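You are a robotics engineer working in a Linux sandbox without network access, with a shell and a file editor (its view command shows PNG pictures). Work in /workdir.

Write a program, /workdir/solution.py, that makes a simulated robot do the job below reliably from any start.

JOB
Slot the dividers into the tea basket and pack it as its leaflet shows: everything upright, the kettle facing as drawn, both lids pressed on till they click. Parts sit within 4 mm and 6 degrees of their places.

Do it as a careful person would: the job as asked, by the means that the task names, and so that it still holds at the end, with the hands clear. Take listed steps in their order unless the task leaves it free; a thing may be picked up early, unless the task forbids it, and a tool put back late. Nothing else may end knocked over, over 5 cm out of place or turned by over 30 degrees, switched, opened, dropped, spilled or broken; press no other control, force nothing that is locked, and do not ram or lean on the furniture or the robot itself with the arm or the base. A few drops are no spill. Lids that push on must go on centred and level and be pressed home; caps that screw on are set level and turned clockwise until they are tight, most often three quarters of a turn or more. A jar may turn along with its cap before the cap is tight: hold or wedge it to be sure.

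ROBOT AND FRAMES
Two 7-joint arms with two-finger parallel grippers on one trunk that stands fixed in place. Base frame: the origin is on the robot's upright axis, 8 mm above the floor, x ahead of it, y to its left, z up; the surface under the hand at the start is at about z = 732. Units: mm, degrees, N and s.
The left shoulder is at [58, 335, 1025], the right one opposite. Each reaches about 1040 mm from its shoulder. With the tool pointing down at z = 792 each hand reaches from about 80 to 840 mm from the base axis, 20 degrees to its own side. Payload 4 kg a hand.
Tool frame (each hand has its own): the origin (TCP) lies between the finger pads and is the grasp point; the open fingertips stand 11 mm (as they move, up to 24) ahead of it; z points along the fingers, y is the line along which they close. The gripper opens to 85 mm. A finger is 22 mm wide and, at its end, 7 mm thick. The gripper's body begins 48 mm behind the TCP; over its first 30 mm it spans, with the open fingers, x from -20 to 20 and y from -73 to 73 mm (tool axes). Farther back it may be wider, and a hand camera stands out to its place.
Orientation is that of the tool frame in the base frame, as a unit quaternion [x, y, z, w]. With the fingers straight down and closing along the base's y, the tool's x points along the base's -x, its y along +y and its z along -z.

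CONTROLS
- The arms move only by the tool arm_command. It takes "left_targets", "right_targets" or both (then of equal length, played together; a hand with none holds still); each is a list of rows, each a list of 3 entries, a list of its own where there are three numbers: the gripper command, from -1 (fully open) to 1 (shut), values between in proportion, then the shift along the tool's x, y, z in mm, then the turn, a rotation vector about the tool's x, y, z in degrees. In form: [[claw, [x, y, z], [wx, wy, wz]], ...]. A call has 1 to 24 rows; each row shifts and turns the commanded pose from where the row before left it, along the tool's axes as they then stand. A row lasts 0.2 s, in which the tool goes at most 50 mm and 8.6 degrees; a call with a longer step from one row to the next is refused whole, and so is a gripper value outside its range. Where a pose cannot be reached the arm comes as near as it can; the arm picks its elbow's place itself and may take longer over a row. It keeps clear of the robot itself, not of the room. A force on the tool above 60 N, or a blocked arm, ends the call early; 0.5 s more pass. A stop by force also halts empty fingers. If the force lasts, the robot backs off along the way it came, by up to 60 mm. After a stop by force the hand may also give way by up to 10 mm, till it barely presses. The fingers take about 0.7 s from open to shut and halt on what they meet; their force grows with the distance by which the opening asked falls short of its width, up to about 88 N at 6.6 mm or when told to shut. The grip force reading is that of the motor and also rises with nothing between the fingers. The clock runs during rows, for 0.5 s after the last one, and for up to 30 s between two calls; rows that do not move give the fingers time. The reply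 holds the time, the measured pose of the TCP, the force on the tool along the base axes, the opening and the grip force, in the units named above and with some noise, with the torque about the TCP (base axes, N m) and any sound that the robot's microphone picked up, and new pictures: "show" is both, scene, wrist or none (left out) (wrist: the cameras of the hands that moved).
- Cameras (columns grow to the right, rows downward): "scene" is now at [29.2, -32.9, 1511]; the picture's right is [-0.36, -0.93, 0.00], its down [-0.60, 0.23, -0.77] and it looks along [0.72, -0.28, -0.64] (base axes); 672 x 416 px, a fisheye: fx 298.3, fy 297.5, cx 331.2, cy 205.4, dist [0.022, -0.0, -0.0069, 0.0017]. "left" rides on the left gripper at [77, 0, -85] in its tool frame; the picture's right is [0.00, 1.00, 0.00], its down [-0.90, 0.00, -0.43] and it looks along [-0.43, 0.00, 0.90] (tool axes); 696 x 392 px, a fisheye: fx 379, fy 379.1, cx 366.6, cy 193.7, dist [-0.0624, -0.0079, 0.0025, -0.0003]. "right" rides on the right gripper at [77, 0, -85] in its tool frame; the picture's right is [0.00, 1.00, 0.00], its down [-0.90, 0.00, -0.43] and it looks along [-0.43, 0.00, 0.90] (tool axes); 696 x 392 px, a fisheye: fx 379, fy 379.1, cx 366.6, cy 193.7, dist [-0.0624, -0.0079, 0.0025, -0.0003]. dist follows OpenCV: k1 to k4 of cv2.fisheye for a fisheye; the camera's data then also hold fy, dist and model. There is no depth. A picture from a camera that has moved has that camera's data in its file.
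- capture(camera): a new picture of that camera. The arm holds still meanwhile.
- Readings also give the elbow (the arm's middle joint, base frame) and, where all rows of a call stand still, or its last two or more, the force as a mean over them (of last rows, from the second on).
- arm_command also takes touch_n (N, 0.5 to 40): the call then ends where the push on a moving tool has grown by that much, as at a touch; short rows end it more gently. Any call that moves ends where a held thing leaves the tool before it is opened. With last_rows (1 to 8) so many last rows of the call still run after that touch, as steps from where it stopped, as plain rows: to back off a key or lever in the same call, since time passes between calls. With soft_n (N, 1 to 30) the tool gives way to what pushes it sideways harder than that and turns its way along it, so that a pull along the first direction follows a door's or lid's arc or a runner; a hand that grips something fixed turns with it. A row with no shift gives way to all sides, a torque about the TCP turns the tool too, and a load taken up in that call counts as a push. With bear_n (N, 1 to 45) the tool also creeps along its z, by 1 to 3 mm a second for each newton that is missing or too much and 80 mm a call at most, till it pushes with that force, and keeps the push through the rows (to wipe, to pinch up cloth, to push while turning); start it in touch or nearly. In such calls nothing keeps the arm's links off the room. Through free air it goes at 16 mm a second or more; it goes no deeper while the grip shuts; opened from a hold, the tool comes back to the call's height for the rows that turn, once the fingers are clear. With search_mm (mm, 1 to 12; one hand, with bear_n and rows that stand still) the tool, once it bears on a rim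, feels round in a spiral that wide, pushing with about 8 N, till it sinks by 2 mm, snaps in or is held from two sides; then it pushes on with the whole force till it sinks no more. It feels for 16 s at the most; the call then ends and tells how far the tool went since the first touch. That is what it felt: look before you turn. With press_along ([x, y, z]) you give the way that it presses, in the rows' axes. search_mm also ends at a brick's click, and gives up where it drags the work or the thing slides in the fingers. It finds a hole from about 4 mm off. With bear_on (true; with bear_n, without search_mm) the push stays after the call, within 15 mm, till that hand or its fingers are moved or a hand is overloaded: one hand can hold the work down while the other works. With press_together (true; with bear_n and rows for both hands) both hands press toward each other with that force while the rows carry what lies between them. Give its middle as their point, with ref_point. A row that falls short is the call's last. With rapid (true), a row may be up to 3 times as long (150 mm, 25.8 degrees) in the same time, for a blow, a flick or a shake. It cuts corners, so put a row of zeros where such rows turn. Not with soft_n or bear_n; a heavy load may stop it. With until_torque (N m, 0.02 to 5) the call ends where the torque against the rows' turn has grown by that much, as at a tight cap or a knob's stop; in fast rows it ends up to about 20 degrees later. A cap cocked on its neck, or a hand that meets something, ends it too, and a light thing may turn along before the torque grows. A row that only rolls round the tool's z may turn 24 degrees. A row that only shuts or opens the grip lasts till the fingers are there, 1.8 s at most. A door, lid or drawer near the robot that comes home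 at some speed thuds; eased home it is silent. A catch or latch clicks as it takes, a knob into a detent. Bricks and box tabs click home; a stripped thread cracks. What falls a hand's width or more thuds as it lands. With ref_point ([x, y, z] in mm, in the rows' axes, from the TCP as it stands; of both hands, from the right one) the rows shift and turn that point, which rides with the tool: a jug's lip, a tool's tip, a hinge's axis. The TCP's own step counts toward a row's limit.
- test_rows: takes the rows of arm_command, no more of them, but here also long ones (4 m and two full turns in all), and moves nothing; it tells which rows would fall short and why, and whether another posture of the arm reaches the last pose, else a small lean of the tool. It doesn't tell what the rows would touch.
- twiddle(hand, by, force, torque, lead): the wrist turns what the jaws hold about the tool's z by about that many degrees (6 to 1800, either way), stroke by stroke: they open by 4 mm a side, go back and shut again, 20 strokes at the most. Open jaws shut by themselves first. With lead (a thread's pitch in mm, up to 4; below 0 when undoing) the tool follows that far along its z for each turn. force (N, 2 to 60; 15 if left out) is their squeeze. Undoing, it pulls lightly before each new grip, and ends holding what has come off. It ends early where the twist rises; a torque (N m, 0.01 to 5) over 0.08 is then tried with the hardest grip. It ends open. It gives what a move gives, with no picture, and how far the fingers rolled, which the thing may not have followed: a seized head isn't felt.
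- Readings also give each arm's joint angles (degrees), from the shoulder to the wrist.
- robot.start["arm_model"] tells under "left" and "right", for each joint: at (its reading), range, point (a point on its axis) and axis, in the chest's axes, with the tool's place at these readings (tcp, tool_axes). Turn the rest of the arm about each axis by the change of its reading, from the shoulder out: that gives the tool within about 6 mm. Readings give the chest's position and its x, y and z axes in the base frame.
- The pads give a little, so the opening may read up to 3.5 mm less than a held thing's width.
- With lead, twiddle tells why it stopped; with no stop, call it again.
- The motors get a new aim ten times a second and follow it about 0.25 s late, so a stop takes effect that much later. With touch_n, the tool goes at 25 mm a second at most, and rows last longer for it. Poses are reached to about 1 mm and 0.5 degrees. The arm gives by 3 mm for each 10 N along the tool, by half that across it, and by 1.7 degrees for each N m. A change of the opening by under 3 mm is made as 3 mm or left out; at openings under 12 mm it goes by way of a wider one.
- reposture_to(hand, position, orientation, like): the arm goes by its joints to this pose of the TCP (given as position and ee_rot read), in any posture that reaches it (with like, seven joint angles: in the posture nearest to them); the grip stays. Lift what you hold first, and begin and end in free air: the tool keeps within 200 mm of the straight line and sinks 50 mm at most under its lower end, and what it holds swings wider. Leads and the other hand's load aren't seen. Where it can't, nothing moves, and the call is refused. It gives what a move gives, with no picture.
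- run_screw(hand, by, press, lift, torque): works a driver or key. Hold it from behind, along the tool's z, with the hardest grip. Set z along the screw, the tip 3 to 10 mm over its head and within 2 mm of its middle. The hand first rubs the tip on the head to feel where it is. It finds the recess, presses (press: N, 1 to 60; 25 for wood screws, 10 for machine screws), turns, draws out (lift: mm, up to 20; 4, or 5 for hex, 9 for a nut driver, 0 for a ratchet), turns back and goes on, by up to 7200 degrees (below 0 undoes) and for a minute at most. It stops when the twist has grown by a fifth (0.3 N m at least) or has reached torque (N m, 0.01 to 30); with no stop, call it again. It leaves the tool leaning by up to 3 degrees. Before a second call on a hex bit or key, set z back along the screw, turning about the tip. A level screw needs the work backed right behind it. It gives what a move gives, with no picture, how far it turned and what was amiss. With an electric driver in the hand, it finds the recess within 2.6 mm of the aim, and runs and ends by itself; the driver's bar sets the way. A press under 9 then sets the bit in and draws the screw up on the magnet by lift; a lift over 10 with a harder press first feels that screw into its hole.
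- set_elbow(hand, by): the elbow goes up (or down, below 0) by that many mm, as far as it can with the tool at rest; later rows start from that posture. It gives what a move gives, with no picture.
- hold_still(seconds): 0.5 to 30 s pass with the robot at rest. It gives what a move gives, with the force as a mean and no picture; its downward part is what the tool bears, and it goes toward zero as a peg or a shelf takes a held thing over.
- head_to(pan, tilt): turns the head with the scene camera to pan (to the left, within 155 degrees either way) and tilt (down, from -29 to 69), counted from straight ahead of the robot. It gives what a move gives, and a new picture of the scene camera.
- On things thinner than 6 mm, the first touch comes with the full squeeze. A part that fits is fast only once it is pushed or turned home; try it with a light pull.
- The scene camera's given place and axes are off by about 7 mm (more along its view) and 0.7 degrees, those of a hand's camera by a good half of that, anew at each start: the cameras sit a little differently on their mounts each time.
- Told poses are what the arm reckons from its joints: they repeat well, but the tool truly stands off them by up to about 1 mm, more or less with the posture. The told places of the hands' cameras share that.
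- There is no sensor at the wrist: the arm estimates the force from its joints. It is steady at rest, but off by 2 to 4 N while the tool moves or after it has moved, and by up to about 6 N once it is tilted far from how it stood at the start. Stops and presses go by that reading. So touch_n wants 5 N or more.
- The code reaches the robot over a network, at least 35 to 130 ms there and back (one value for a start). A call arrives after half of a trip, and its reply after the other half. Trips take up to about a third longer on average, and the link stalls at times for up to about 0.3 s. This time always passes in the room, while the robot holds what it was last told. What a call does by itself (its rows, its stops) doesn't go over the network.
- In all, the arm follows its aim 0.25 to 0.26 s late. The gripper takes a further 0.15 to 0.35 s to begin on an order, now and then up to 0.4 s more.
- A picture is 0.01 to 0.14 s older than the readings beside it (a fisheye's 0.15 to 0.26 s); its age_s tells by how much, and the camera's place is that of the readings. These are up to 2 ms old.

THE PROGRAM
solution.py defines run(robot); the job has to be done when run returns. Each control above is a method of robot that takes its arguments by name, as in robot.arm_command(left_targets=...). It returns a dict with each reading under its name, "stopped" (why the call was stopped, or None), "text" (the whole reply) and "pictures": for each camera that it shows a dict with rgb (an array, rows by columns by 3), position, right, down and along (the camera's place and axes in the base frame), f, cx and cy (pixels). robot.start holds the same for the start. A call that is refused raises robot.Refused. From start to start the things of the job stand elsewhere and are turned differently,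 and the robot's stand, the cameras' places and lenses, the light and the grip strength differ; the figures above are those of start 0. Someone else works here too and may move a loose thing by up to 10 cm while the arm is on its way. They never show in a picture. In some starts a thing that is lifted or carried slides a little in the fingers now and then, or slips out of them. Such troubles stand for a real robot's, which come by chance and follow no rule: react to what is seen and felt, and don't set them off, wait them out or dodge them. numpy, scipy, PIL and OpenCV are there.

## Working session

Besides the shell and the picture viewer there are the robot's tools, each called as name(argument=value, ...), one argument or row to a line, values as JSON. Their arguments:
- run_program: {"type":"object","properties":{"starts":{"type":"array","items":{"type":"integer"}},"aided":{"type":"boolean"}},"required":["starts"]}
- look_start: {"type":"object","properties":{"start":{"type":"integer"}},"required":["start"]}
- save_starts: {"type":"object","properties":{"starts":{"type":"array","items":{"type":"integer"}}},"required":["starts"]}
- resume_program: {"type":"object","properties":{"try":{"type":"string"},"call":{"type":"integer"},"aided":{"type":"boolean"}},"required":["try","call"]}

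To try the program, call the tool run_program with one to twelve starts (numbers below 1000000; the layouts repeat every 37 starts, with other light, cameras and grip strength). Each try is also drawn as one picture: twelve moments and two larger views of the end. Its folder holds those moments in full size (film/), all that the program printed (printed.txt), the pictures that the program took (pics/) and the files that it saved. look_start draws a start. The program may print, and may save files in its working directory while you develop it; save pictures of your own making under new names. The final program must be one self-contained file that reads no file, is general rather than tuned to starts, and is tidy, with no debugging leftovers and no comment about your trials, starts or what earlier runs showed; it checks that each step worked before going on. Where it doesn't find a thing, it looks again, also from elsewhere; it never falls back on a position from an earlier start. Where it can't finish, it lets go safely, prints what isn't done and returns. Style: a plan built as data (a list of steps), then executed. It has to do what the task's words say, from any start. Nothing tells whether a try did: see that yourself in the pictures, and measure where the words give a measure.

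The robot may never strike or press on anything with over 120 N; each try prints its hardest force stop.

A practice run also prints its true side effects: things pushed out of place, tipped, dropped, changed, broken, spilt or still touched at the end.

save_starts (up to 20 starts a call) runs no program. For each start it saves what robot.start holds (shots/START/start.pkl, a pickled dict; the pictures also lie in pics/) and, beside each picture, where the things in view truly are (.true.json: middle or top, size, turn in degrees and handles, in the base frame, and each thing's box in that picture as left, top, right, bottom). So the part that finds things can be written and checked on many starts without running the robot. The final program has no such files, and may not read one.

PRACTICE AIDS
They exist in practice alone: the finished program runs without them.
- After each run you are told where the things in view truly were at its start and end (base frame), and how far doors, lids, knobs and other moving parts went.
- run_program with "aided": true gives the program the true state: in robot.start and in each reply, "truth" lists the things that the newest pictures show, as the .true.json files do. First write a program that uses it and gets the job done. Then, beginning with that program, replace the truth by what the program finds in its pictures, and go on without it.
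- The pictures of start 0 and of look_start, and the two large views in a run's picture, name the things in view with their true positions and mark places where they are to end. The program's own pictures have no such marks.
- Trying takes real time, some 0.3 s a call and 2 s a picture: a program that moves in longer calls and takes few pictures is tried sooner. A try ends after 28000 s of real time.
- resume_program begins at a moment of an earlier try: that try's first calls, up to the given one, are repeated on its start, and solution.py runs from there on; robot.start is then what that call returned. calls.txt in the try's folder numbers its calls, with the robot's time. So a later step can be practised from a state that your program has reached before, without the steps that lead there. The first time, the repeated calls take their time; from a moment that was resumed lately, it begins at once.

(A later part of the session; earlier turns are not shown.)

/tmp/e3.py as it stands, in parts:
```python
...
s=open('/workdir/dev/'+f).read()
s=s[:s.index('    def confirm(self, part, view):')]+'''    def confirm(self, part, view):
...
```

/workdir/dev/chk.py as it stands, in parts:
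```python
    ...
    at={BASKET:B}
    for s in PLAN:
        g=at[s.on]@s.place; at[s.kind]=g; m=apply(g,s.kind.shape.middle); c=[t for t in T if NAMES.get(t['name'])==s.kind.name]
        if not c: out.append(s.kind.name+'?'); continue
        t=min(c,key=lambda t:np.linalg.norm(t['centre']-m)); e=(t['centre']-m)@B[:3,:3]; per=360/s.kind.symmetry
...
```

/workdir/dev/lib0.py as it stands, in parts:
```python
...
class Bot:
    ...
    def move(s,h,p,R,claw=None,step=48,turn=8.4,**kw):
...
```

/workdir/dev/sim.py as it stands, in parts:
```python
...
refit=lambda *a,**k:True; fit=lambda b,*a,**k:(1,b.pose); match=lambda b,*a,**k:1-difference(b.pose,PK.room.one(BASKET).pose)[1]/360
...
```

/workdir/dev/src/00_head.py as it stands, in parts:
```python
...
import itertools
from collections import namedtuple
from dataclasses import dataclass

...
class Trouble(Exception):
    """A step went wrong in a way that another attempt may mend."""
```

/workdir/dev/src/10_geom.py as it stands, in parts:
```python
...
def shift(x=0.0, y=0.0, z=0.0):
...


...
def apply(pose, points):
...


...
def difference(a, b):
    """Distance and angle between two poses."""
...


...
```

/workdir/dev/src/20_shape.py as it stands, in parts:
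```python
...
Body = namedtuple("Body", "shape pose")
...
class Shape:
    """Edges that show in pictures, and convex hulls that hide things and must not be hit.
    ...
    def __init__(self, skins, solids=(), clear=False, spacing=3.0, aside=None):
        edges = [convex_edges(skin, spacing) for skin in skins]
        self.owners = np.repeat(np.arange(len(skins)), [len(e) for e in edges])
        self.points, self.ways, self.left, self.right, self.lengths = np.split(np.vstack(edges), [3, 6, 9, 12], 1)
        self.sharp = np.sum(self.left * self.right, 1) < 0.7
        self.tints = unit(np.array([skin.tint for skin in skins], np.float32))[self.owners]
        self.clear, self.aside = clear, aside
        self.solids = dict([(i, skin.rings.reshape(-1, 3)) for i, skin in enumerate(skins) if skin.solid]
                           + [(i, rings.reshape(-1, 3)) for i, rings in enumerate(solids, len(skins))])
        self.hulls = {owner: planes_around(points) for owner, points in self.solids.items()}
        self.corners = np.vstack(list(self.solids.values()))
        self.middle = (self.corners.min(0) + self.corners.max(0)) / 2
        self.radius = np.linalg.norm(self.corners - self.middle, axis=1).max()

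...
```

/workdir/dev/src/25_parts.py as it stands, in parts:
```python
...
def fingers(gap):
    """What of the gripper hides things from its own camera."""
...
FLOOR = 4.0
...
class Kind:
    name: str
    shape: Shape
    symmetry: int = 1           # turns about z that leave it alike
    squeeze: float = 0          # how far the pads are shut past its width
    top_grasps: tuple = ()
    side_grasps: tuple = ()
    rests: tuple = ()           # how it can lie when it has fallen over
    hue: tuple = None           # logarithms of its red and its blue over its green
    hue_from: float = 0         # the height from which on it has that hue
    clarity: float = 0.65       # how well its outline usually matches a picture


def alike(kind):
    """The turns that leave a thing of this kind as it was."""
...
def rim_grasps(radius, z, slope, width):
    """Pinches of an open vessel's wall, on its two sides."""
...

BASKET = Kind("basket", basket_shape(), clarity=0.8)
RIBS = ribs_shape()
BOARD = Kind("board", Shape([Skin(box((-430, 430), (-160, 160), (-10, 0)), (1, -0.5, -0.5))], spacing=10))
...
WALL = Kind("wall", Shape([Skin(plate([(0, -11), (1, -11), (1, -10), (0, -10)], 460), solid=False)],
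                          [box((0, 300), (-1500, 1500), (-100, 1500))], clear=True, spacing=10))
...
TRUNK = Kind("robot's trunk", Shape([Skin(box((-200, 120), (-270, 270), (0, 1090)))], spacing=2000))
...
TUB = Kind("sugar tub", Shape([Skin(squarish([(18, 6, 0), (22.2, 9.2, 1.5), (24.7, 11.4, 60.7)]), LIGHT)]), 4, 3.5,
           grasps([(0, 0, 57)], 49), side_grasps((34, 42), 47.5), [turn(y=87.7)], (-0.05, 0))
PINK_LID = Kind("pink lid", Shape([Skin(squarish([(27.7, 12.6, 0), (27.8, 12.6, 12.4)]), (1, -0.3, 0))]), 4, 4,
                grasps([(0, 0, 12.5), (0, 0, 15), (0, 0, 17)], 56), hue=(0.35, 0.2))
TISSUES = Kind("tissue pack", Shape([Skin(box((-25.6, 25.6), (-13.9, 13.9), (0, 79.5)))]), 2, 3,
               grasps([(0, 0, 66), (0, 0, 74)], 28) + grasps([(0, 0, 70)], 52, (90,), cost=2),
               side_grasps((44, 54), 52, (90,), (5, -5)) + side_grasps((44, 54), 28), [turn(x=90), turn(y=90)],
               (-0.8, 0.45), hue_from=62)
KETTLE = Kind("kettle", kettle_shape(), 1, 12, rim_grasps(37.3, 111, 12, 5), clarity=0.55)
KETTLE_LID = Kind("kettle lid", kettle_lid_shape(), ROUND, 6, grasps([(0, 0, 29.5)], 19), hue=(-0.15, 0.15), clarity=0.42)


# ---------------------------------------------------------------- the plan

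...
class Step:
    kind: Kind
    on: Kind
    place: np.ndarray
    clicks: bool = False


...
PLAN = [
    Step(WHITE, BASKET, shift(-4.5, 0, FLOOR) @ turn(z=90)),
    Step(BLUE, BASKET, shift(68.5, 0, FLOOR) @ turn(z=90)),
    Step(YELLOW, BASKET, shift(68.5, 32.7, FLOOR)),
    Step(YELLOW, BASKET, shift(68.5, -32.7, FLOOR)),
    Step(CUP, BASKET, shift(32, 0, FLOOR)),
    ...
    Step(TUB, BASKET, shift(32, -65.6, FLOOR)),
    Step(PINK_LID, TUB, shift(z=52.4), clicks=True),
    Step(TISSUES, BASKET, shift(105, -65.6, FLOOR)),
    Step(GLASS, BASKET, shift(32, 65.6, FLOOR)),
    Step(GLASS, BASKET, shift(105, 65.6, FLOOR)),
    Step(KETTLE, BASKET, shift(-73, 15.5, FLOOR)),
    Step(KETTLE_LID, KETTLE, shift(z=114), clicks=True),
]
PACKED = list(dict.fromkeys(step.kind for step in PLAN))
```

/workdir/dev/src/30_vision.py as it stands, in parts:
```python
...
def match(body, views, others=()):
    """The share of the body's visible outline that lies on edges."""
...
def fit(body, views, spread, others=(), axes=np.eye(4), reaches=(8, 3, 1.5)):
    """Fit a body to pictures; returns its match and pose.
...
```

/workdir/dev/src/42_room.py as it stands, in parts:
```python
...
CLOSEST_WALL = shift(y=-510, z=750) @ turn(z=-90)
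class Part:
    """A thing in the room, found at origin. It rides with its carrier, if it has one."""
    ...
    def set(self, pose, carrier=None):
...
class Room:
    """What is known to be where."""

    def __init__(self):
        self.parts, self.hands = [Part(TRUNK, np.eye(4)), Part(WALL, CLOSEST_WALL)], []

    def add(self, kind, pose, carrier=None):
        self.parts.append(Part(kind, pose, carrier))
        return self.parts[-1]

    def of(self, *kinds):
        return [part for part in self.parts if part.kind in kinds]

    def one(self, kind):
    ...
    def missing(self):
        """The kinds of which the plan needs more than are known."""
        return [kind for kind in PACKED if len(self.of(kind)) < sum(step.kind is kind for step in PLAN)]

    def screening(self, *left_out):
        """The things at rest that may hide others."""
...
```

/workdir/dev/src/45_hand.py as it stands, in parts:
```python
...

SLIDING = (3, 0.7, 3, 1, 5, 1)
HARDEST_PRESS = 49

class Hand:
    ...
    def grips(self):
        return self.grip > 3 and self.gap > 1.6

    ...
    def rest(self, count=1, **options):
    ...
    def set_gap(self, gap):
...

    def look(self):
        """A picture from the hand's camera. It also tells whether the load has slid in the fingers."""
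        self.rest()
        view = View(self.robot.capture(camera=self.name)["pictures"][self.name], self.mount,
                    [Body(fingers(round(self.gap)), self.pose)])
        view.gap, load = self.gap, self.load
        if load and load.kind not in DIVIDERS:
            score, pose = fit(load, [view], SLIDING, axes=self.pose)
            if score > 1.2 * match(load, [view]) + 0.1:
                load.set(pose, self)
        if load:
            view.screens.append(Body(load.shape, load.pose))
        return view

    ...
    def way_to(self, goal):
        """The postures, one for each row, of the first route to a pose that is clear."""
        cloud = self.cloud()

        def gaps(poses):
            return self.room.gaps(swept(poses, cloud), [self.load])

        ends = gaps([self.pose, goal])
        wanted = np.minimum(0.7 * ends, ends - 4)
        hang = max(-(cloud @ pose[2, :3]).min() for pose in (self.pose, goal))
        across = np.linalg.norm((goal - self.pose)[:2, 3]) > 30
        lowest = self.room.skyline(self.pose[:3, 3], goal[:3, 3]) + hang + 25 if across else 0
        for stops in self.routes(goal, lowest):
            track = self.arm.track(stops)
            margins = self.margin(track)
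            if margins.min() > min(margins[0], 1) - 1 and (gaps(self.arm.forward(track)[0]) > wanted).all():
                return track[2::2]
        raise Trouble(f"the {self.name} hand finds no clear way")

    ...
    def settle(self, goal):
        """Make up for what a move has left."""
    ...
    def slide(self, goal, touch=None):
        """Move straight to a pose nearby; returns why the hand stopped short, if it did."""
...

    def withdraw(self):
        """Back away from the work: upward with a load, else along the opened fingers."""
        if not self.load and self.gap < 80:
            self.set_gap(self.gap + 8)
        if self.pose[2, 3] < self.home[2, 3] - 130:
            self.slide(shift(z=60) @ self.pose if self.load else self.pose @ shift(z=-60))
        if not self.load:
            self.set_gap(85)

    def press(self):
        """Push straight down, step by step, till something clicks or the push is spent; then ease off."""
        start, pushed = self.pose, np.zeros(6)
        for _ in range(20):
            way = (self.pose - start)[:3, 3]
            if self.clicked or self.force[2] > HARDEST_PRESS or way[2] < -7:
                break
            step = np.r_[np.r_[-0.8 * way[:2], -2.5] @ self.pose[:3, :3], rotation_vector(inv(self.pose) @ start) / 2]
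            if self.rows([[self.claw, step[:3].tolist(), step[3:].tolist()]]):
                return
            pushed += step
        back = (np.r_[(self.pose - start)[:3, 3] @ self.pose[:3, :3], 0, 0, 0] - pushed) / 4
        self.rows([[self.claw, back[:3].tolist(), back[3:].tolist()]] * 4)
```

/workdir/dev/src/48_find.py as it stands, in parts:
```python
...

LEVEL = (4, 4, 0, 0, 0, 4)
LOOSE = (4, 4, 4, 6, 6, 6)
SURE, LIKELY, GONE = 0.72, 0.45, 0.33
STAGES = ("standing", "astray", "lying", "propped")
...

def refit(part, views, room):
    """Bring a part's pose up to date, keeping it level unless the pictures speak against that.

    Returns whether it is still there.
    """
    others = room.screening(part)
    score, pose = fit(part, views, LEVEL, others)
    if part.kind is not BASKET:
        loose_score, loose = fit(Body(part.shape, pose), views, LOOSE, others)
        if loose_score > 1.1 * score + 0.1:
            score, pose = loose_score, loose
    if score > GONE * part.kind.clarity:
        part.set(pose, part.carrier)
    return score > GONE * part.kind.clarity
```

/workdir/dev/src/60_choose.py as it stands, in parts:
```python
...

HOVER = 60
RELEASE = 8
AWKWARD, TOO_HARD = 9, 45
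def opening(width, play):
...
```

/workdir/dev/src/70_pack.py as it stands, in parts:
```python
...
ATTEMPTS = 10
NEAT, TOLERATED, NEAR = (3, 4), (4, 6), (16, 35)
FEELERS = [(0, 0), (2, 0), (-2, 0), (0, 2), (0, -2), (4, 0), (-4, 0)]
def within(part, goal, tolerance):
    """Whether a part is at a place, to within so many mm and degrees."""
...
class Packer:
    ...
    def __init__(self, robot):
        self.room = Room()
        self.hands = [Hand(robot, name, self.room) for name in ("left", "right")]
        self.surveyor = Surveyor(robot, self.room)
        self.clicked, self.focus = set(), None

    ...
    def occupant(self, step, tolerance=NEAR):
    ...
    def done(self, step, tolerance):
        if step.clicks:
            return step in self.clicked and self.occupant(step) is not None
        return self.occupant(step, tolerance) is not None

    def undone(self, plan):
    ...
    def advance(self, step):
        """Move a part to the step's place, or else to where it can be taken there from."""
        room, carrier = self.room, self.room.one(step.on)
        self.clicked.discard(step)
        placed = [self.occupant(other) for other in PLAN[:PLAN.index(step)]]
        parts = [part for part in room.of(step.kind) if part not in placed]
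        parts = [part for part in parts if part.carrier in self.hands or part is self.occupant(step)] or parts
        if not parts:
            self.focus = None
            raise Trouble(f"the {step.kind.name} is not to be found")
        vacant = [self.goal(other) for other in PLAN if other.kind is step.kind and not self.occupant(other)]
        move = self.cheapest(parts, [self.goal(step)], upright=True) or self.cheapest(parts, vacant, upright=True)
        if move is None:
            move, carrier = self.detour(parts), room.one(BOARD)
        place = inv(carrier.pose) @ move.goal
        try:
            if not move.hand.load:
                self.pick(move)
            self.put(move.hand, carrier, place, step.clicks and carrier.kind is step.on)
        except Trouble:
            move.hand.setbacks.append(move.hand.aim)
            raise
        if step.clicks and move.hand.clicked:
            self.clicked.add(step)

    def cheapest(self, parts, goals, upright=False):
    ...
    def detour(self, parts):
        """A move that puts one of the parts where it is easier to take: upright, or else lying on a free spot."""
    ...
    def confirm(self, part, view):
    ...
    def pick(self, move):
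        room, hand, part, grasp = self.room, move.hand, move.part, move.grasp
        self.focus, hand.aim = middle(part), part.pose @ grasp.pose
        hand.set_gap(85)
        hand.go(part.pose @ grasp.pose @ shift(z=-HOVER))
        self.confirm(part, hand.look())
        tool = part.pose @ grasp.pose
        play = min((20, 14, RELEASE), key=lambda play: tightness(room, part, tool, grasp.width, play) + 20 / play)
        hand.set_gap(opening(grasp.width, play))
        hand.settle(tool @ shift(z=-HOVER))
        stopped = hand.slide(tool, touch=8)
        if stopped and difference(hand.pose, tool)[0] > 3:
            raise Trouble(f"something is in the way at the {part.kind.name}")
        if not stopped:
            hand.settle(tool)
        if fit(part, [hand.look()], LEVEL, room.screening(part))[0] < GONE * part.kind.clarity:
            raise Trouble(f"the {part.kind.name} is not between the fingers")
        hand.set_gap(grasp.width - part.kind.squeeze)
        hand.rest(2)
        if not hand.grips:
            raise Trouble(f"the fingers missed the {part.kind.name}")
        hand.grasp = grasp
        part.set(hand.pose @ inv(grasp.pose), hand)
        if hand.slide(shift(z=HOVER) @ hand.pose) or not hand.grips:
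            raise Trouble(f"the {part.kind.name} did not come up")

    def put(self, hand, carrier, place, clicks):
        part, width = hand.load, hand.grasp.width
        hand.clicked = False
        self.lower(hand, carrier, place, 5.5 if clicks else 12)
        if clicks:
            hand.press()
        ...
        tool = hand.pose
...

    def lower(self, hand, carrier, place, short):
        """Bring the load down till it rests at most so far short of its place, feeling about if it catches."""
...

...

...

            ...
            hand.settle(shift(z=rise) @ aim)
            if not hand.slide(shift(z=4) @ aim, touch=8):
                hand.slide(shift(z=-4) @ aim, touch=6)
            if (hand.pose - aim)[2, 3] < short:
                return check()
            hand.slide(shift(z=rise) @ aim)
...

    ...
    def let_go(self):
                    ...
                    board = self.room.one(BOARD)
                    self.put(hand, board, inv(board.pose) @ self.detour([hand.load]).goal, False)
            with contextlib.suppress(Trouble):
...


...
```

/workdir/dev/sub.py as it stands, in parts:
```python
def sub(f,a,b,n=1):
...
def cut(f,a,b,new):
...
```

```bash
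cd /workdir/dev; cp -r src old/src_019; cat > e1.py <<'EOF'
from sub import *
sub('src/00_head.py','from collections import namedtuple\nfrom dataclasses import dataclass','from collections import Counter, namedtuple\nfrom dataclasses import dataclass, replace')
sub('src/20_shape.py','self.clear, self.aside = clear, aside','self.skins, self.extras, self.clear, self.aside = skins, solids, clear, aside')
f='src/25_parts.py'
sub(f,'''    clarity: float = 0.65       # how well its outline usually matches a picture
''','''    clarity: float = 0.65       # how well its outline usually matches a picture
    frail: bool = False         # whether a hard grip would crush it
''')
sub(f,'''(0, 79.5)))]), 2, 3,''','''(0, 79.5)))]), 2, 4.5,''')
sub(f,'''(-0.8, 0.45), hue_from=62)''','''(-0.8, 0.45), hue_from=62, frail=True)''')
sub(f,'rim_grasps(37.3,','rim_grasps(36,')
sub(f,'''BASKET = Kind("basket"''','''def shut(vessel, lid, seat):
    """A vessel with its lid pressed on at this seat. From above it is taken by the lid."""
    skins = [*vessel.shape.skins, *(skin._replace(rings=apply(seat, skin.rings)) for skin in lid.shape.skins)]
    holds = [hold._replace(pose=seat @ spin @ hold.pose)
             for hold in lid.top_grasps for spin in alike(lid)[:lid.symmetry // vessel.symmetry]]
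    return replace(vessel, name="shut " + vessel.name, shape=Shape(skins, vessel.shape.extras), squeeze=lid.squeeze,
                   top_grasps=holds, hue=None)


BASKET = Kind("basket"''')
sub(f,'''clarity=0.42)
''','''clarity=0.42)
TUB_SEAT, KETTLE_SEAT = shift(z=52.4), shift(z=114)
SHUT_TUB, SHUT_KETTLE = shut(TUB, PINK_LID, TUB_SEAT), shut(KETTLE, KETTLE_LID, KETTLE_SEAT)
''')
sub(f,'''    clicks: bool = False
''','''    makes: Kind = None          # for a lid: what it forms with its vessel once it has clicked
''')
sub(f,'''    Step(PINK_LID, TUB, shift(z=52.4), clicks=True),
''','''    Step(PINK_LID, TUB, TUB_SEAT, makes=SHUT_TUB),
    Step(SHUT_TUB, BASKET, shift(32, -65.6, FLOOR)),
''')
sub(f,'''    Step(KETTLE, BASKET, shift(-73, 15.5, FLOOR)),
    Step(KETTLE_LID, KETTLE, shift(z=114), clicks=True),
''','''    Step(KETTLE, BASKET, shift(-73, 15, FLOOR)),
    Step(KETTLE_LID, KETTLE, KETTLE_SEAT, makes=SHUT_KETTLE),
    Step(SHUT_KETTLE, BASKET, shift(-73, 15, FLOOR)),
''')
f='src/42_room.py'
sub(f,'''    """What is known to be where."""

    def __init__(self):
        self.parts, self.hands = [Part(TRUNK, np.eye(4)), Part(WALL, CLOSEST_WALL)], []
''','''    """What is known to be where, and how many parts of each kind there should be."""

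    def __init__(self):
        self.parts, self.hands = [Part(TRUNK, np.eye(4)), Part(WALL, CLOSEST_WALL)], []
        self.expected = Counter(step.kind for step in PLAN) - Counter(step.makes for step in PLAN)
''')
sub(f,'''        """The kinds of which the plan needs more than are known."""
        return [kind for kind in PACKED if len(self.of(kind)) < sum(step.kind is kind for step in PLAN)]
''','''        return [kind for kind in PACKED if len(self.of(kind)) < self.expected[kind]]

    def join(self, step):
        """From now on treat this step's lid and its vessel as one part."""
        vessel = self.one(step.on)
        self.parts = [part for part in self.parts if part.kind not in (step.kind, step.on)]
        self.expected.update({step.kind: -1, step.on: -1, step.makes: 1})
        return self.add(step.makes, vessel.pose, vessel.carrier)
''')
f='src/45_hand.py'
sub(f,'''SLIDING = (3, 0.7, 3, 1, 5, 1)
''','''SEATED, SLIDING = (0.8, 0.7, 0.8, 1, 1, 1), (2, 0.7, 3, 1, 5, 1)
HOVER = 60
LIGHT_GRIP = 3.5
''')
sub('src/60_choose.py','HOVER = 60\n','')
sub(f,'self.grip > 3 and','self.grip > 1.5 and')
sub(f,'''    def look(self):''','''    def close_on(self, kind, width):
        """Shut the fingers on a thing; on a frail one by degrees, each time anew, till they just hold it."""
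        for squeeze in np.arange(0.5, kind.squeeze, 0.5) if kind.frail else []:
            self.set_gap(width - squeeze)
            self.rest(2)
            if self.grip > LIGHT_GRIP:
                return
            self.set_gap(width + 5)
        self.set_gap(width - kind.squeeze)
        self.rest(2)

    def look(self):''')
sub(f,'''            if score > 1.2 * match(load, [view]) + 0.1:''','''            if score > 1.2 * fit(load, [view], SEATED, axes=self.pose, reaches=(2, 1.5))[0] + 0.1:''')
sub(f,'np.minimum(0.7 * ends, ends - 4)','np.minimum(ends ** 2 / 36, ends - 3)')
cut(f,'    def withdraw(self):','    def press(self)','''    def back_out(self):
        """Draw the empty fingers back and open them, even if the robot halts as the thing stays behind."""
        goal = self.pose @ shift(z=-HOVER)
        if "left the tool" in str(self.slide(goal)):
            self.slide(goal)
        self.set_gap(85)

    def withdraw(self):
        """Back away from the work: upward with a load, else along the opened fingers."""
        low = self.pose[2, 3] < self.home[2, 3] - 130
        if self.load and low:
            self.slide(shift(z=HOVER) @ self.pose)
        elif low:
            self.set_gap(self.gap + 8)
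            self.back_out()
        elif not self.load:
            self.set_gap(85)

''')
f='src/48_find.py'
sub(f,'''LEVEL = (4, 4, 0, 0, 0, 4)
LOOSE = (4, 4, 4, 6, 6, 6)
''','''LEVEL, SHOVED, LOOSE = (4, 4, 0, 0, 0, 4), (12, 12, 0, 0, 0, 6), (4, 4, 4, 6, 6, 6)
''')
cut(f,'def refit(',None,'''def refit(part, views, room):
    """Bring a part's pose up to date; returns whether the pictures bear it out.

    It keeps its height and tilt unless several pictures speak against that.
    """
    others = room.screening(part)
    score, pose = fit(part, views, LEVEL, others)
    if score < SURE * part.kind.clarity:
        wide_score, wide = fit(part, views, SHOVED, others, reaches=(18, 6, 3, 1.5))
        if wide_score > 1.1 * score + 0.1:
            score, pose = wide_score, wide
    if part.kind is not BASKET:
        loose_score, loose = fit(Body(part.shape, pose), views, LOOSE, others)
        if len(views) > 1 and loose_score > 1.1 * score + 0.1:
            score, pose = loose_score, loose
        elif loose_score > 1.4 * score + 0.1 and max(difference(pose, loose)) > 5:
            return False
    if score > GONE * part.kind.clarity:
        part.set(pose, part.carrier)
    return score > GONE * part.kind.clarity


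''')
f='src/70_pack.py'
sub(f,'NEAT, TOLERATED, NEAR = (3, 4)','NEAT, TOLERATED, NEAR = (2.4, 3.5)')
sub(f,'self.clicked, self.focus = set(), None','self.focus = None')
sub(f,'''        if step.clicks:
            return step in self.clicked and self.occupant(step) is not None
        return self.occupant(step, tolerance) is not None
''','''        """Whether the step's part is in its place, or has become one with its lid or its vessel."""
        return not self.room.expected[step.kind] or not step.makes and self.occupant(step, tolerance) is not None
''')
sub(f,'''        self.clicked.discard(step)
''','')
sub(f,'''            self.put(move.hand, carrier, place, step.clicks and carrier.kind is step.on)
''','''            if step.makes and carrier.kind is step.on:
                self.press_on(move.hand, step, place)
            else:
                self.put(move.hand, carrier, place)
''')
sub(f,'''        if step.clicks and move.hand.clicked:
            self.clicked.add(step)
''','')
sub(f,'''        hand.set_gap(grasp.width - part.kind.squeeze)
        hand.rest(2)
''','''        hand.close_on(part.kind, grasp.width)
''')
cut(f,'    def put(self','    def lower(self','''    def put(self, hand, carrier, place):
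        part = hand.load
        self.lower(hand, carrier, place, 12)
        part.set(carrier.pose @ place, carrier)
        hand.set_gap(opening(hand.grasp.width, RELEASE))
        self.stand_back(hand, part)

    def press_on(self, hand, step, place):
        """Set a lid on its vessel and press it till it clicks: as it is held, or else with the fingertips on top."""
        lid, vessel, hand.clicked = hand.load, self.room.one(step.on), False
        self.lower(hand, vessel, place, 5.5)
        hand.press()
        tool = hand.pose
        lid.set(vessel.pose @ place, vessel)
        hand.set_gap(opening(hand.grasp.width, RELEASE))
        if not hand.clicked:
            self.stand_back(hand, lid)
        if not hand.clicked and within(lid, vessel.pose @ place, TOLERATED):
            hand.set_gap(hand.grasp.width - 28)
            hand.slide(tool, touch=6)
            hand.press()
        if not hand.clicked:
            raise Trouble(f"the {lid.kind.name} does not click")
        self.stand_back(hand, self.room.join(step))

    def stand_back(self, hand, part):
        """Leave a part, and see where it has come to rest."""
        hand.back_out()
        view = hand.look()
        if part.carrier is not self.room.one(BOARD):
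            self.confirm(self.room.one(BASKET), view)
        self.confirm(part, view)

''')
sub(f,'''            if not hand.slide(shift(z=4) @ aim, touch=8):
                hand.slide(shift(z=-4) @ aim, touch=6)
''','''            if not hand.slide(shift(z=4) @ aim, touch=8):
                hand.settle(shift(z=4) @ aim)
                hand.slide(shift(z=-1.5) @ aim, touch=6)
''')
sub(f,'self.detour([hand.load]).goal, False)','self.detour([hand.load]).goal)')
sub('chk.py','    for s in PLAN:\n','    for s in PLAN:\n        if s.kind.name[:4]=="shut": continue\n')
EOF
python e1.py && ./build.sh x_run.py && grep -n 'KINDS\|NAMES' dbg.py | head; export OMP_NUM_THREADS=1; timeout 300 python sim.py 1 0
```

```text
1905 ../solution.py
25:KINDS={k.name:k for k in list(globals().values()) if isinstance(k,Kind)}
34:NAMES={'plain white divider':'white divider','notched blue divider':'blue divider','short yellow divider':'yellow divider','small travel kettle':'kettle','small tea glass':'glass','small fluted cup':'cup','square sugar tub':'sugar tub','blue tissue pack':'tissue pack','black kettle lid':'kettle lid','pink tub lid':'pink lid','purple tea basket':'basket','wooden packing board':'board','divider stand':'divider stand','tea basket leaflet':'leaflet'}
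39:            if t['name'] in NAMES and not any(t['name']==u['name'] and np.linalg.norm(np.subtract(t['centre'],u['centre']))<5 for u in T): T.append(dict(t,kind=NAMES[t['name']]))
1 t13 rows1229 rep7 
0 t43 rows1539 rep9 cup:r1L cup:r5U 
```

run_program(
  starts=[0,36,22,16,48,60,34,43],
  aided=true,
)

```text
start 0: the program ran to its end; ended at 913 s after 646 calls; force stops 0; side effects: none; picture: runs/020_start0/film.png
truly, at the start (base frame, mm): purple tea basket middle [635.0, -23.0, 770.0], turned -80.0 degrees; short yellow divider middle [525.0, 392.0, 769.0], turned 10.0 degrees; notched blue divider middle [531.0, 359.0, 769.0], turned 10.0 degrees; short yellow divider middle [537.0, 325.0, 769.0], turned 10.0 degrees; plain white divider middle [543.0, 292.0, 769.0], turned 10.0 degrees; small travel kettle middle [615.0, 221.0, 802.0], turned -80.0 degrees; small tea glass middle [746.0, -266.0, 784.0], turned 166.0 degrees; small fluted cup middle [683.0, -523.0, 758.0], turned 6.0 degrees; small tea glass middle [769.0, -349.0, 784.0], turned 100.0 degrees; small fluted cup middle [660.0, -334.0, 775.0], turned -99.0 degrees; square sugar tub middle [532.0, -462.0, 771.0], turned -42.0 degrees; blue tissue pack middle [434.0, -132.0, 777.0], turned -21.0 degrees; black kettle lid middle [413.0, 195.0, 757.0], turned 100.0 degrees; pink tub lid middle [478.0, -321.0, 745.0], turned -162.0 degrees; wooden packing board middle [598.0, -14.0, 736.0], turned -80.0 degrees; divider stand middle [534.0, 342.0, 750.0], turned -80.0 degrees
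truly, at the end (base frame, mm): purple tea basket middle [633.0, -21.0, 770.0], turned -80.0 degrees; short yellow divider middle [677.0, -84.0, 767.0], turned 100.0 degrees; notched blue divider middle [645.0, -89.0, 767.0], turned -170.0 degrees; short yellow divider middle [612.0, -95.0, 767.0], turned 99.0 degrees; plain white divider middle [632.0, -17.0, 767.0], turned 10.0 degrees; small travel kettle middle [619.0, 51.0, 806.0], turned -78.0 degrees; small tea glass middle [704.0, -41.0, 788.0], turned -149.0 degrees; small fluted cup middle [651.0, -124.0, 779.0], turned 42.0 degrees; small tea glass middle [714.0, -112.0, 788.0], turned 114.0 degrees; small fluted cup middle [638.0, -52.0, 779.0], turned -98.0 degrees; square sugar tub middle [575.0, -63.0, 775.0], turned -80.0 degrees; blue tissue pack middle [586.0, -137.0, 785.0], turned -80.0 degrees; black kettle lid middle [635.0, 54.0, 875.0], turned 101.0 degrees; pink tub lid middle [575.0, -63.0, 804.0], turned -171.0 degrees; divider stand middle [534.0, 342.0, 750.0], turned -80.0 degrees; chrome thumb nut middle [568.0, 519.0, 740.0], turned 100.0 degrees
The basket is packed.
calls 646 t1431 c541 the kettle is not where it was 1

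start 36: the program ran to its end; ended at 889 s after 659 calls; force stops 0; side effects: none; picture: runs/020_start36/film.png
truly, at the start (base frame, mm): purple tea basket middle [721.0, -5.0, 773.0], turned -92.0 degrees; short yellow divider middle [703.0, 424.0, 772.0], turned -2.0 degrees; notched blue divider middle [701.0, 390.0, 772.0], turned -2.0 degrees; short yellow divider middle [700.0, 356.0, 772.0], turned -2.0 degrees; plain white divider middle [699.0, 322.0, 772.0], turned -2.0 degrees; small travel kettle middle [754.0, 237.0, 805.0], turned -92.0 degrees; small tea glass middle [765.0, -277.0, 787.0], turned 80.0 degrees; small fluted cup middle [687.0, -244.0, 778.0], turned 88.0 degrees; small tea glass middle [795.0, -416.0, 787.0], turned -140.0 degrees; small fluted cup middle [712.0, -357.0, 778.0], turned 83.0 degrees; square sugar tub middle [552.0, 34.0, 774.0], turned -152.0 degrees; blue tissue pack middle [530.0, -275.0, 784.0], turned 50.0 degrees; black kettle lid middle [594.0, 260.0, 760.0], turned 2.0 degrees; pink tub lid middle [519.0, -388.0, 750.0], turned -94.0 degrees; divider stand middle [701.0, 373.0, 753.0], turned -92.0 degrees; wooden packing board middle [687.0, 11.0, 739.0], turned -92.0 degrees
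truly, at the end (base frame, mm): purple tea basket middle [723.0, -3.0, 773.0], turned -92.0 degrees; short yellow divider middle [753.0, -73.0, 770.0], turned -92.0 degrees; notched blue divider middle [720.0, -72.0, 770.0], turned -2.0 degrees; short yellow divider middle [687.0, -70.0, 770.0], turned -92.0 degrees; plain white divider middle [723.0, 2.0, 770.0], turned -2.0 degrees; small travel kettle middle [724.0, 70.0, 809.0], turned -91.0 degrees; small tea glass middle [787.0, -37.0, 791.0], turned 80.0 degrees; small fluted cup middle [722.0, -35.0, 782.0], turned 148.0 degrees; small tea glass middle [786.0, -109.0, 791.0], turned -121.0 degrees; small fluted cup middle [719.0, -107.0, 782.0], turned 71.0 degrees; square sugar tub middle [658.0, -32.0, 778.0], turned 180.0 degrees; blue tissue pack middle [654.0, -106.0, 788.0], turned 88.0 degrees; black kettle lid middle [740.0, 70.0, 878.0], turned 78.0 degrees; pink tub lid middle [658.0, -32.0, 807.0], turned -1.0 degrees
The basket is packed.
calls 659 t1378 c320 the sugar tub is not between the fingers; c370 the pink lid is not where it was 2

start 22: the program ran to its end; ended at 443 s after 297 calls; force stops 0; side effects: none; picture: runs/020_start22/film.png
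truly, at the start (base frame, mm): purple tea basket middle [653.0, -56.0, 778.0], turned -108.0 degrees; short yellow divider middle [704.0, 387.0, 778.0], turned -12.0 degrees; notched blue divider middle [697.0, 354.0, 778.0], turned -12.0 degrees; short yellow divider middle [691.0, 321.0, 778.0], turned -12.0 degrees; plain white divider middle [684.0, 287.0, 778.0], turned -12.0 degrees; small travel kettle middle [725.0, 194.0, 811.0], turned -102.0 degrees; small tea glass middle [678.0, -289.0, 792.0], turned 78.0 degrees; small fluted cup middle [580.0, -269.0, 783.0], turned 78.0 degrees; small tea glass middle [702.0, -388.0, 792.0], turned 75.0 degrees; small fluted cup middle [560.0, -352.0, 783.0], turned -139.0 degrees; square sugar tub middle [440.0, -139.0, 780.0], turned -4.0 degrees; blue tissue pack middle [511.0, 3.0, 790.0], turned 81.0 degrees; black kettle lid middle [506.0, 246.0, 765.0], turned 0.0 degrees; pink tub lid middle [457.0, -324.0, 757.0], turned -106.0 degrees; wooden packing board middle [621.0, -17.0, 745.0], turned -102.0 degrees; divider stand middle [694.0, 337.0, 759.0], turned -102.0 degrees
truly, at the end (base frame, mm): purple tea basket middle [655.0, -55.0, 778.0], turned -109.0 degrees; short yellow divider middle [603.0, -109.0, 776.0], turned -109.0 degrees; notched blue divider middle [634.0, -120.0, 776.0], turned -19.0 degrees; short yellow divider middle [691.0, 321.0, 778.0], turned -12.0 degrees; plain white divider middle [657.0, -51.0, 776.0], turned -19.0 degrees; small travel kettle middle [725.0, 194.0, 811.0], turned -102.0 degrees; small tea glass middle [678.0, -289.0, 792.0], turned 78.0 degrees; small fluted cup middle [580.0, -269.0, 783.0], turned 78.0 degrees; small tea glass middle [702.0, -388.0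, 792.0], turned 75.0 degrees; small fluted cup middle [560.0, -352.0, 783.0], turned -139.0 degrees; square sugar tub middle [440.0, -139.0, 780.0], turned -4.0 degrees; blue tissue pack middle [511.0, 3.0, 790.0], turned 81.0 degrees; black kettle lid middle [506.0, 246.0, 765.0], turned 0.0 degrees; pink tub lid middle [457.0, -324.0, 757.0], turned -106.0 degrees
Stopped: the left hand finds no clear way.
Not done: yellow divider, cup, cup, sugar tub, pink lid, tissue pack, glass, glass, kettle, kettle lid.
calls 297 t809 c146 the left hand finds no clear way; c162 the left hand finds no clear way; c176 the left hand finds no clear way; c190 the left hand finds no clear way; c204 the left hand finds no clear way; c218 the left hand finds no clear way 9

start 16: the program ran to its end; ended at 765 s after 589 calls; force stops 0; side effects: none; picture: runs/020_start16/film.png
truly, at the start (base frame, mm): purple tea basket middle [699.0, -4.0, 782.0], turned -82.0 degrees; short yellow divider middle [608.0, 415.0, 782.0], turned 8.0 degrees; notched blue divider middle [612.0, 381.0, 782.0], turned 8.0 degrees; short yellow divider middle [616.0, 348.0, 782.0], turned 8.0 degrees; plain white divider middle [621.0, 314.0, 782.0], turned 8.0 degrees; small travel kettle middle [691.0, 240.0, 814.0], turned -82.0 degrees; small tea glass middle [834.0, -229.0, 796.0], turned -73.0 degrees; small fluted cup middle [729.0, -239.0, 787.0], turned -89.0 degrees; small tea glass middle [833.0, -391.0, 796.0], turned 119.0 degrees; small fluted cup middle [720.0, -350.0, 787.0], turned 98.0 degrees; square sugar tub middle [549.0, 28.0, 784.0], turned -102.0 degrees; blue tissue pack middle [555.0, -378.0, 794.0], turned 21.0 degrees; black kettle lid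 middle [500.0, 133.0, 770.0], turned 166.0 degrees; pink tub lid middle [619.0, -457.0, 755.0], turned -93.0 degrees; wooden packing board middle [662.0, 6.0, 749.0], turned -82.0 degrees; divider stand middle [614.0, 365.0, 763.0], turned -82.0 degrees
truly, at the end (base frame, mm): purple tea basket middle [698.0, -4.0, 782.0], turned -82.0 degrees; short yellow divider middle [675.0, -76.0, 780.0], turned 97.0 degrees; notched blue divider middle [707.0, -72.0, 780.0], turned -172.0 degrees; short yellow divider middle [740.0, -68.0, 780.0], turned -82.0 degrees; plain white divider middle [697.0, 0.0, 780.0], turned 8.0 degrees; small travel kettle middle [687.0, 69.0, 818.0], turned -82.0 degrees; small tea glass middle [774.0, -99.0, 800.0], turned -46.0 degrees; small fluted cup middle [702.0, -36.0, 791.0], turned -91.0 degrees; small tea glass middle [768.0, -26.0, 800.0], turned 133.0 degrees; small fluted cup middle [711.0, -108.0, 791.0], turned 98.0 degrees; square sugar tub middle [639.0, -44.0, 788.0], turned -83.0 degrees; blue tissue pack middle [647.0, -116.0, 798.0], turned 98.0 degrees; black kettle lid middle [703.0, 72.0, 887.0], turned 105.0 degrees; pink tub lid middle [639.0, -44.0, 817.0], turned 8.0 degrees; divider stand middle [614.0, 365.0, 763.0], turned -82.0 degrees
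The basket is packed.
calls 589 t1200  0

start 48: the program ran to its end; ended at 1031 s after 779 calls; force stops 0; side effects: none; picture: runs/020_start48/film.png
truly, at the start (base frame, mm): purple tea basket middle [510.0, -165.0, 775.0], turned -99.0 degrees; short yellow divider middle [540.0, 264.0, 775.0], turned -9.0 degrees; notched blue divider middle [535.0, 230.0, 775.0], turned -9.0 degrees; short yellow divider middle [530.0, 197.0, 775.0], turned -9.0 degrees; plain white divider middle [525.0, 163.0, 775.0], turned -9.0 degrees; small travel kettle middle [571.0, 72.0, 808.0], turned -99.0 degrees; small tea glass middle [576.0, -474.0, 789.0], turned 19.0 degrees; small fluted cup middle [453.0, -380.0, 780.0], turned 42.0 degrees; small tea glass middle [563.0, -581.0, 789.0], turned -152.0 degrees; small fluted cup middle [431.0, -650.0, 764.0], turned -12.0 degrees; square sugar tub middle [336.0, -280.0, 777.0], turned 139.0 degrees; blue tissue pack middle [356.0, -191.0, 787.0], turned -117.0 degrees; black kettle lid middle [361.0, -82.0, 763.0], turned -176.0 degrees; pink tub lid middle [257.0, -457.0, 750.0], turned -168.0 degrees; wooden packing board middle [478.0, -144.0, 742.0], turned -99.0 degrees; divider stand middle [533.0, 213.0, 756.0], turned -99.0 degrees
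truly, at the end (base frame, mm): purple tea basket middle [510.0, -162.0, 775.0], turned -98.0 degrees; short yellow divider middle [467.0, -226.0, 773.0], turned 82.0 degrees; notched blue divider middle [500.0, -231.0, 773.0], turned 172.0 degrees; short yellow divider middle [532.0, -235.0, 773.0], turned -98.0 degrees; plain white divider middle [511.0, -158.0, 773.0], turned -8.0 degrees; small travel kettle middle [519.0, -91.0, 812.0], turned -99.0 degrees; small tea glass middle [560.0, -277.0, 793.0], turned 21.0 degrees; small fluted cup middle [505.0, -195.0, 784.0], turned 41.0 degrees; small tea glass middle [570.0, -203.0, 793.0], turned -150.0 degrees; small fluted cup middle [495.0, -266.0, 784.0], turned -84.0 degrees; square sugar tub middle [442.0, -184.0, 781.0], turned 80.0 degrees; blue tissue pack middle [429.0, -257.0, 791.0], turned -98.0 degrees; black kettle lid middle [535.0, -93.0, 880.0], turned 170.0 degrees; pink tub lid middle [442.0, -184.0, 810.0], turned 171.0 degrees; divider stand middle [533.0, 213.0, 756.0], turned -99.0 degrees; chrome thumb nut middle [622.0, 370.0, 746.0], turned 81.0 degrees
The basket is packed.
calls 779 t1648 c256 the cup is not between the fingers; c489 the pink lid does not click 2

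start 60: the program ran to its end; ended at 1111 s after 786 calls; force stops 0; side effects: none; picture: runs/020_start60/film.png
truly, at the start (base frame, mm): purple tea basket middle [563.0, 7.0, 787.0], turned -100.0 degrees; short yellow divider middle [605.0, 435.0, 786.0], turned -10.0 degrees; notched blue divider middle [599.0, 401.0, 786.0], turned -10.0 degrees; short yellow divider middle [593.0, 368.0, 786.0], turned -10.0 degrees; plain white divider middle [587.0, 334.0, 786.0], turned -10.0 degrees; small travel kettle middle [630.0, 242.0, 819.0], turned -100.0 degrees; small tea glass middle [577.0, -286.0, 801.0], turned 100.0 degrees; small fluted cup middle [495.0, -224.0, 791.0], turned 80.0 degrees; small tea glass middle [625.0, -503.0, 773.0], turned -1.0 degrees; small fluted cup middle [463.0, -385.0, 791.0], turned 137.0 degrees; square sugar tub middle [252.0, -307.0, 772.0], turned 64.0 degrees; blue tissue pack middle [416.0, -258.0, 798.0], turned 175.0 degrees; black kettle lid middle [479.0, 281.0, 774.0], turned 159.0 degrees; pink tub lid middle [326.0, -231.0, 765.0], turned -93.0 degrees; tea basket leaflet middle [814.0, -238.0, 881.0], turned -93.0 degrees; wooden packing board middle [531.0, 28.0, 753.0], turned -100.0 degrees
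truly, at the end (base frame, mm): purple tea basket middle [562.0, 9.0, 787.0], turned -100.0 degrees; short yellow divider middle [583.0, -64.0, 784.0], turned 79.0 degrees; notched blue divider middle [550.0, -58.0, 784.0], turned -10.0 degrees; short yellow divider middle [518.0, -53.0, 784.0], turned 80.0 degrees; plain white divider middle [564.0, 13.0, 784.0], turned 170.0 degrees; small travel kettle middle [575.0, 81.0, 823.0], turned -98.0 degrees; small tea glass middle [621.0, -34.0, 805.0], turned 103.0 degrees; small fluted cup middle [557.0, -22.0, 795.0], turned 81.0 degrees; small tea glass middle [608.0, -105.0, 805.0], turned -13.0 degrees; small fluted cup middle [543.0, -94.0, 795.0], turned 131.0 degrees; square sugar tub middle [494.0, -9.0, 792.0], turned 170.0 degrees; blue tissue pack middle [479.0, -81.0, 802.0], turned -100.0 degrees; black kettle lid middle [590.0, 79.0, 892.0], turned 161.0 degrees; pink tub lid middle [494.0, -9.0, 821.0], turned -100.0 degrees; divider stand middle [596.0, 385.0, 767.0], turned -100.0 degrees
The basket is packed.
calls 786 t1670 c95 everywhere; c687 the kettle lid is not to be found; c691 everywhere 3

start 34: the program ran to its end; ended at 966 s after 721 calls; force stops 0; side effects: none; picture: runs/020_start34/film.png
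truly, at the start (base frame, mm): purple tea basket middle [654.0, 31.0, 775.0], turned -78.0 degrees; short yellow divider middle [531.0, 442.0, 775.0], turned 12.0 degrees; notched blue divider middle [538.0, 409.0, 775.0], turned 12.0 degrees; short yellow divider middle [545.0, 376.0, 775.0], turned 12.0 degrees; plain white divider middle [552.0, 342.0, 775.0], turned 12.0 degrees; small travel kettle middle [632.0, 277.0, 808.0], turned 102.0 degrees; small tea glass middle [778.0, -188.0, 789.0], turned 102.0 degrees; small fluted cup middle [680.0, -209.0, 780.0], turned 102.0 degrees; small tea glass middle [836.0, -295.0, 789.0], turned -160.0 degrees; small fluted cup middle [709.0, -366.0, 780.0], turned -82.0 degrees; square sugar tub middle [563.0, -229.0, 777.0], turned 54.0 degrees; blue tissue pack middle [499.0, -69.0, 787.0], turned -9.0 degrees; black kettle lid middle [461.0, 72.0, 763.0], turned -137.0 degrees; pink tub lid middle [551.0, -331.0, 754.0], turned -26.0 degrees; divider stand middle [542.0, 392.0, 756.0], turned -78.0 degrees; wooden packing board middle [617.0, 38.0, 742.0], turned -78.0 degrees
truly, at the end (base frame, mm): purple tea basket middle [520.0, 134.0, 775.0], turned 145.0 degrees; short yellow divider middle [444.0, 146.0, 773.0], turned -35.0 degrees; notched blue divider middle [463.0, 173.0, 773.0], turned 55.0 degrees; short yellow divider middle [544.0, 376.0, 775.0], turned 11.0 degrees; plain white divider middle [523.0, 131.0, 773.0], turned -125.0 degrees; small travel kettle middle [632.0, 277.0, 808.0], turned 102.0 degrees; small tea glass middle [778.0, -188.0, 789.0], turned 102.0 degrees; small fluted cup middle [680.0, -209.0, 780.0], turned 102.0 degrees; small tea glass middle [836.0, -295.0, 789.0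], turned -160.0 degrees; small fluted cup middle [709.0, -366.0, 780.0], turned -82.0 degrees; square sugar tub middle [563.0, -229.0, 777.0], turned 54.0 degrees; blue tissue pack middle [499.0, -69.0, 787.0], turned -9.0 degrees; black kettle lid middle [434.0, 22.0, 759.0], turned -125.0 degrees; pink tub lid middle [552.0, -331.0, 754.0], turned -26.0 degrees; divider stand middle [541.0, 392.0, 756.0], turned -78.0 degrees; chrome thumb nut middle [570.0, 570.0, 746.0], turned 102.0 degrees
Stopped: the yellow divider does not go into its place.
Not done: yellow divider, cup, cup, sugar tub, pink lid, tissue pack, glass, glass, kettle, kettle lid.
calls 721 t1855 c189 the basket is not where it was; c219 the basket is not where it was; c278 the yellow divider does not go into its place; c336 the yellow divider does not go into its place; c394 the yellow divider does not go into its place; c455 the yellow divider does not go into its place 10

start 43: the program ran to its end; ended at 793 s after 604 calls; force stops 0; side effects: none; picture: runs/020_start43/film.png
truly, at the start (base frame, mm): purple tea basket middle [520.0, -18.0, 783.0], turned -99.0 degrees; short yellow divider middle [549.0, 410.0, 782.0], turned -9.0 degrees; notched blue divider middle [544.0, 376.0, 782.0], turned -9.0 degrees; short yellow divider middle [539.0, 343.0, 782.0], turned -9.0 degrees; plain white divider middle [534.0, 309.0, 782.0], turned -9.0 degrees; small travel kettle middle [580.0, 218.0, 815.0], turned -99.0 degrees; small tea glass middle [558.0, -267.0, 797.0], turned 81.0 degrees; small fluted cup middle [460.0, -252.0, 787.0], turned 81.0 degrees; small tea glass middle [521.0, -351.0, 797.0], turned -87.0 degrees; small fluted cup middle [444.0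, -356.0, 787.0], turned 81.0 degrees; square sugar tub middle [248.0, -266.0, 768.0], turned -78.0 degrees; blue tissue pack middle [361.0, 78.0, 794.0], turned 131.0 degrees; black kettle lid middle [392.0, 231.0, 770.0], turned 1.0 degrees; pink tub lid middle [368.0, -425.0, 759.0], turned 178.0 degrees; tea basket leaflet middle [779.0, -233.0, 877.0], turned -96.0 degrees; wooden packing board middle [488.0, 2.0, 749.0], turned -99.0 degrees
truly, at the end (base frame, mm): purple tea basket middle [521.0, -15.0, 783.0], turned -98.0 degrees; short yellow divider middle [545.0, -87.0, 780.0], turned 82.0 degrees; notched blue divider middle [513.0, -83.0, 780.0], turned -8.0 degrees; short yellow divider middle [480.0, -78.0, 780.0], turned 82.0 degrees; plain white divider middle [522.0, -11.0, 780.0], turned 172.0 degrees; small travel kettle middle [532.0, 57.0, 819.0], turned -95.0 degrees; small tea glass middle [583.0, -54.0, 801.0], turned 89.0 degrees; small fluted cup middle [518.0, -46.0, 791.0], turned 84.0 degrees; small tea glass middle [573.0, -126.0, 801.0], turned -83.0 degrees; small fluted cup middle [508.0, -117.0, 791.0], turned 143.0 degrees; square sugar tub middle [453.0, -36.0, 788.0], turned -8.0 degrees; blue tissue pack middle [443.0, -109.0, 798.0], turned 82.0 degrees; black kettle lid middle [548.0, 56.0, 888.0], turned 2.0 degrees; pink tub lid middle [453.0, -36.0, 817.0], turned -98.0 degrees; divider stand middle [541.0, 360.0, 763.0], turned -98.0 degrees
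The basket is packed.
calls 604 t1256  0
```

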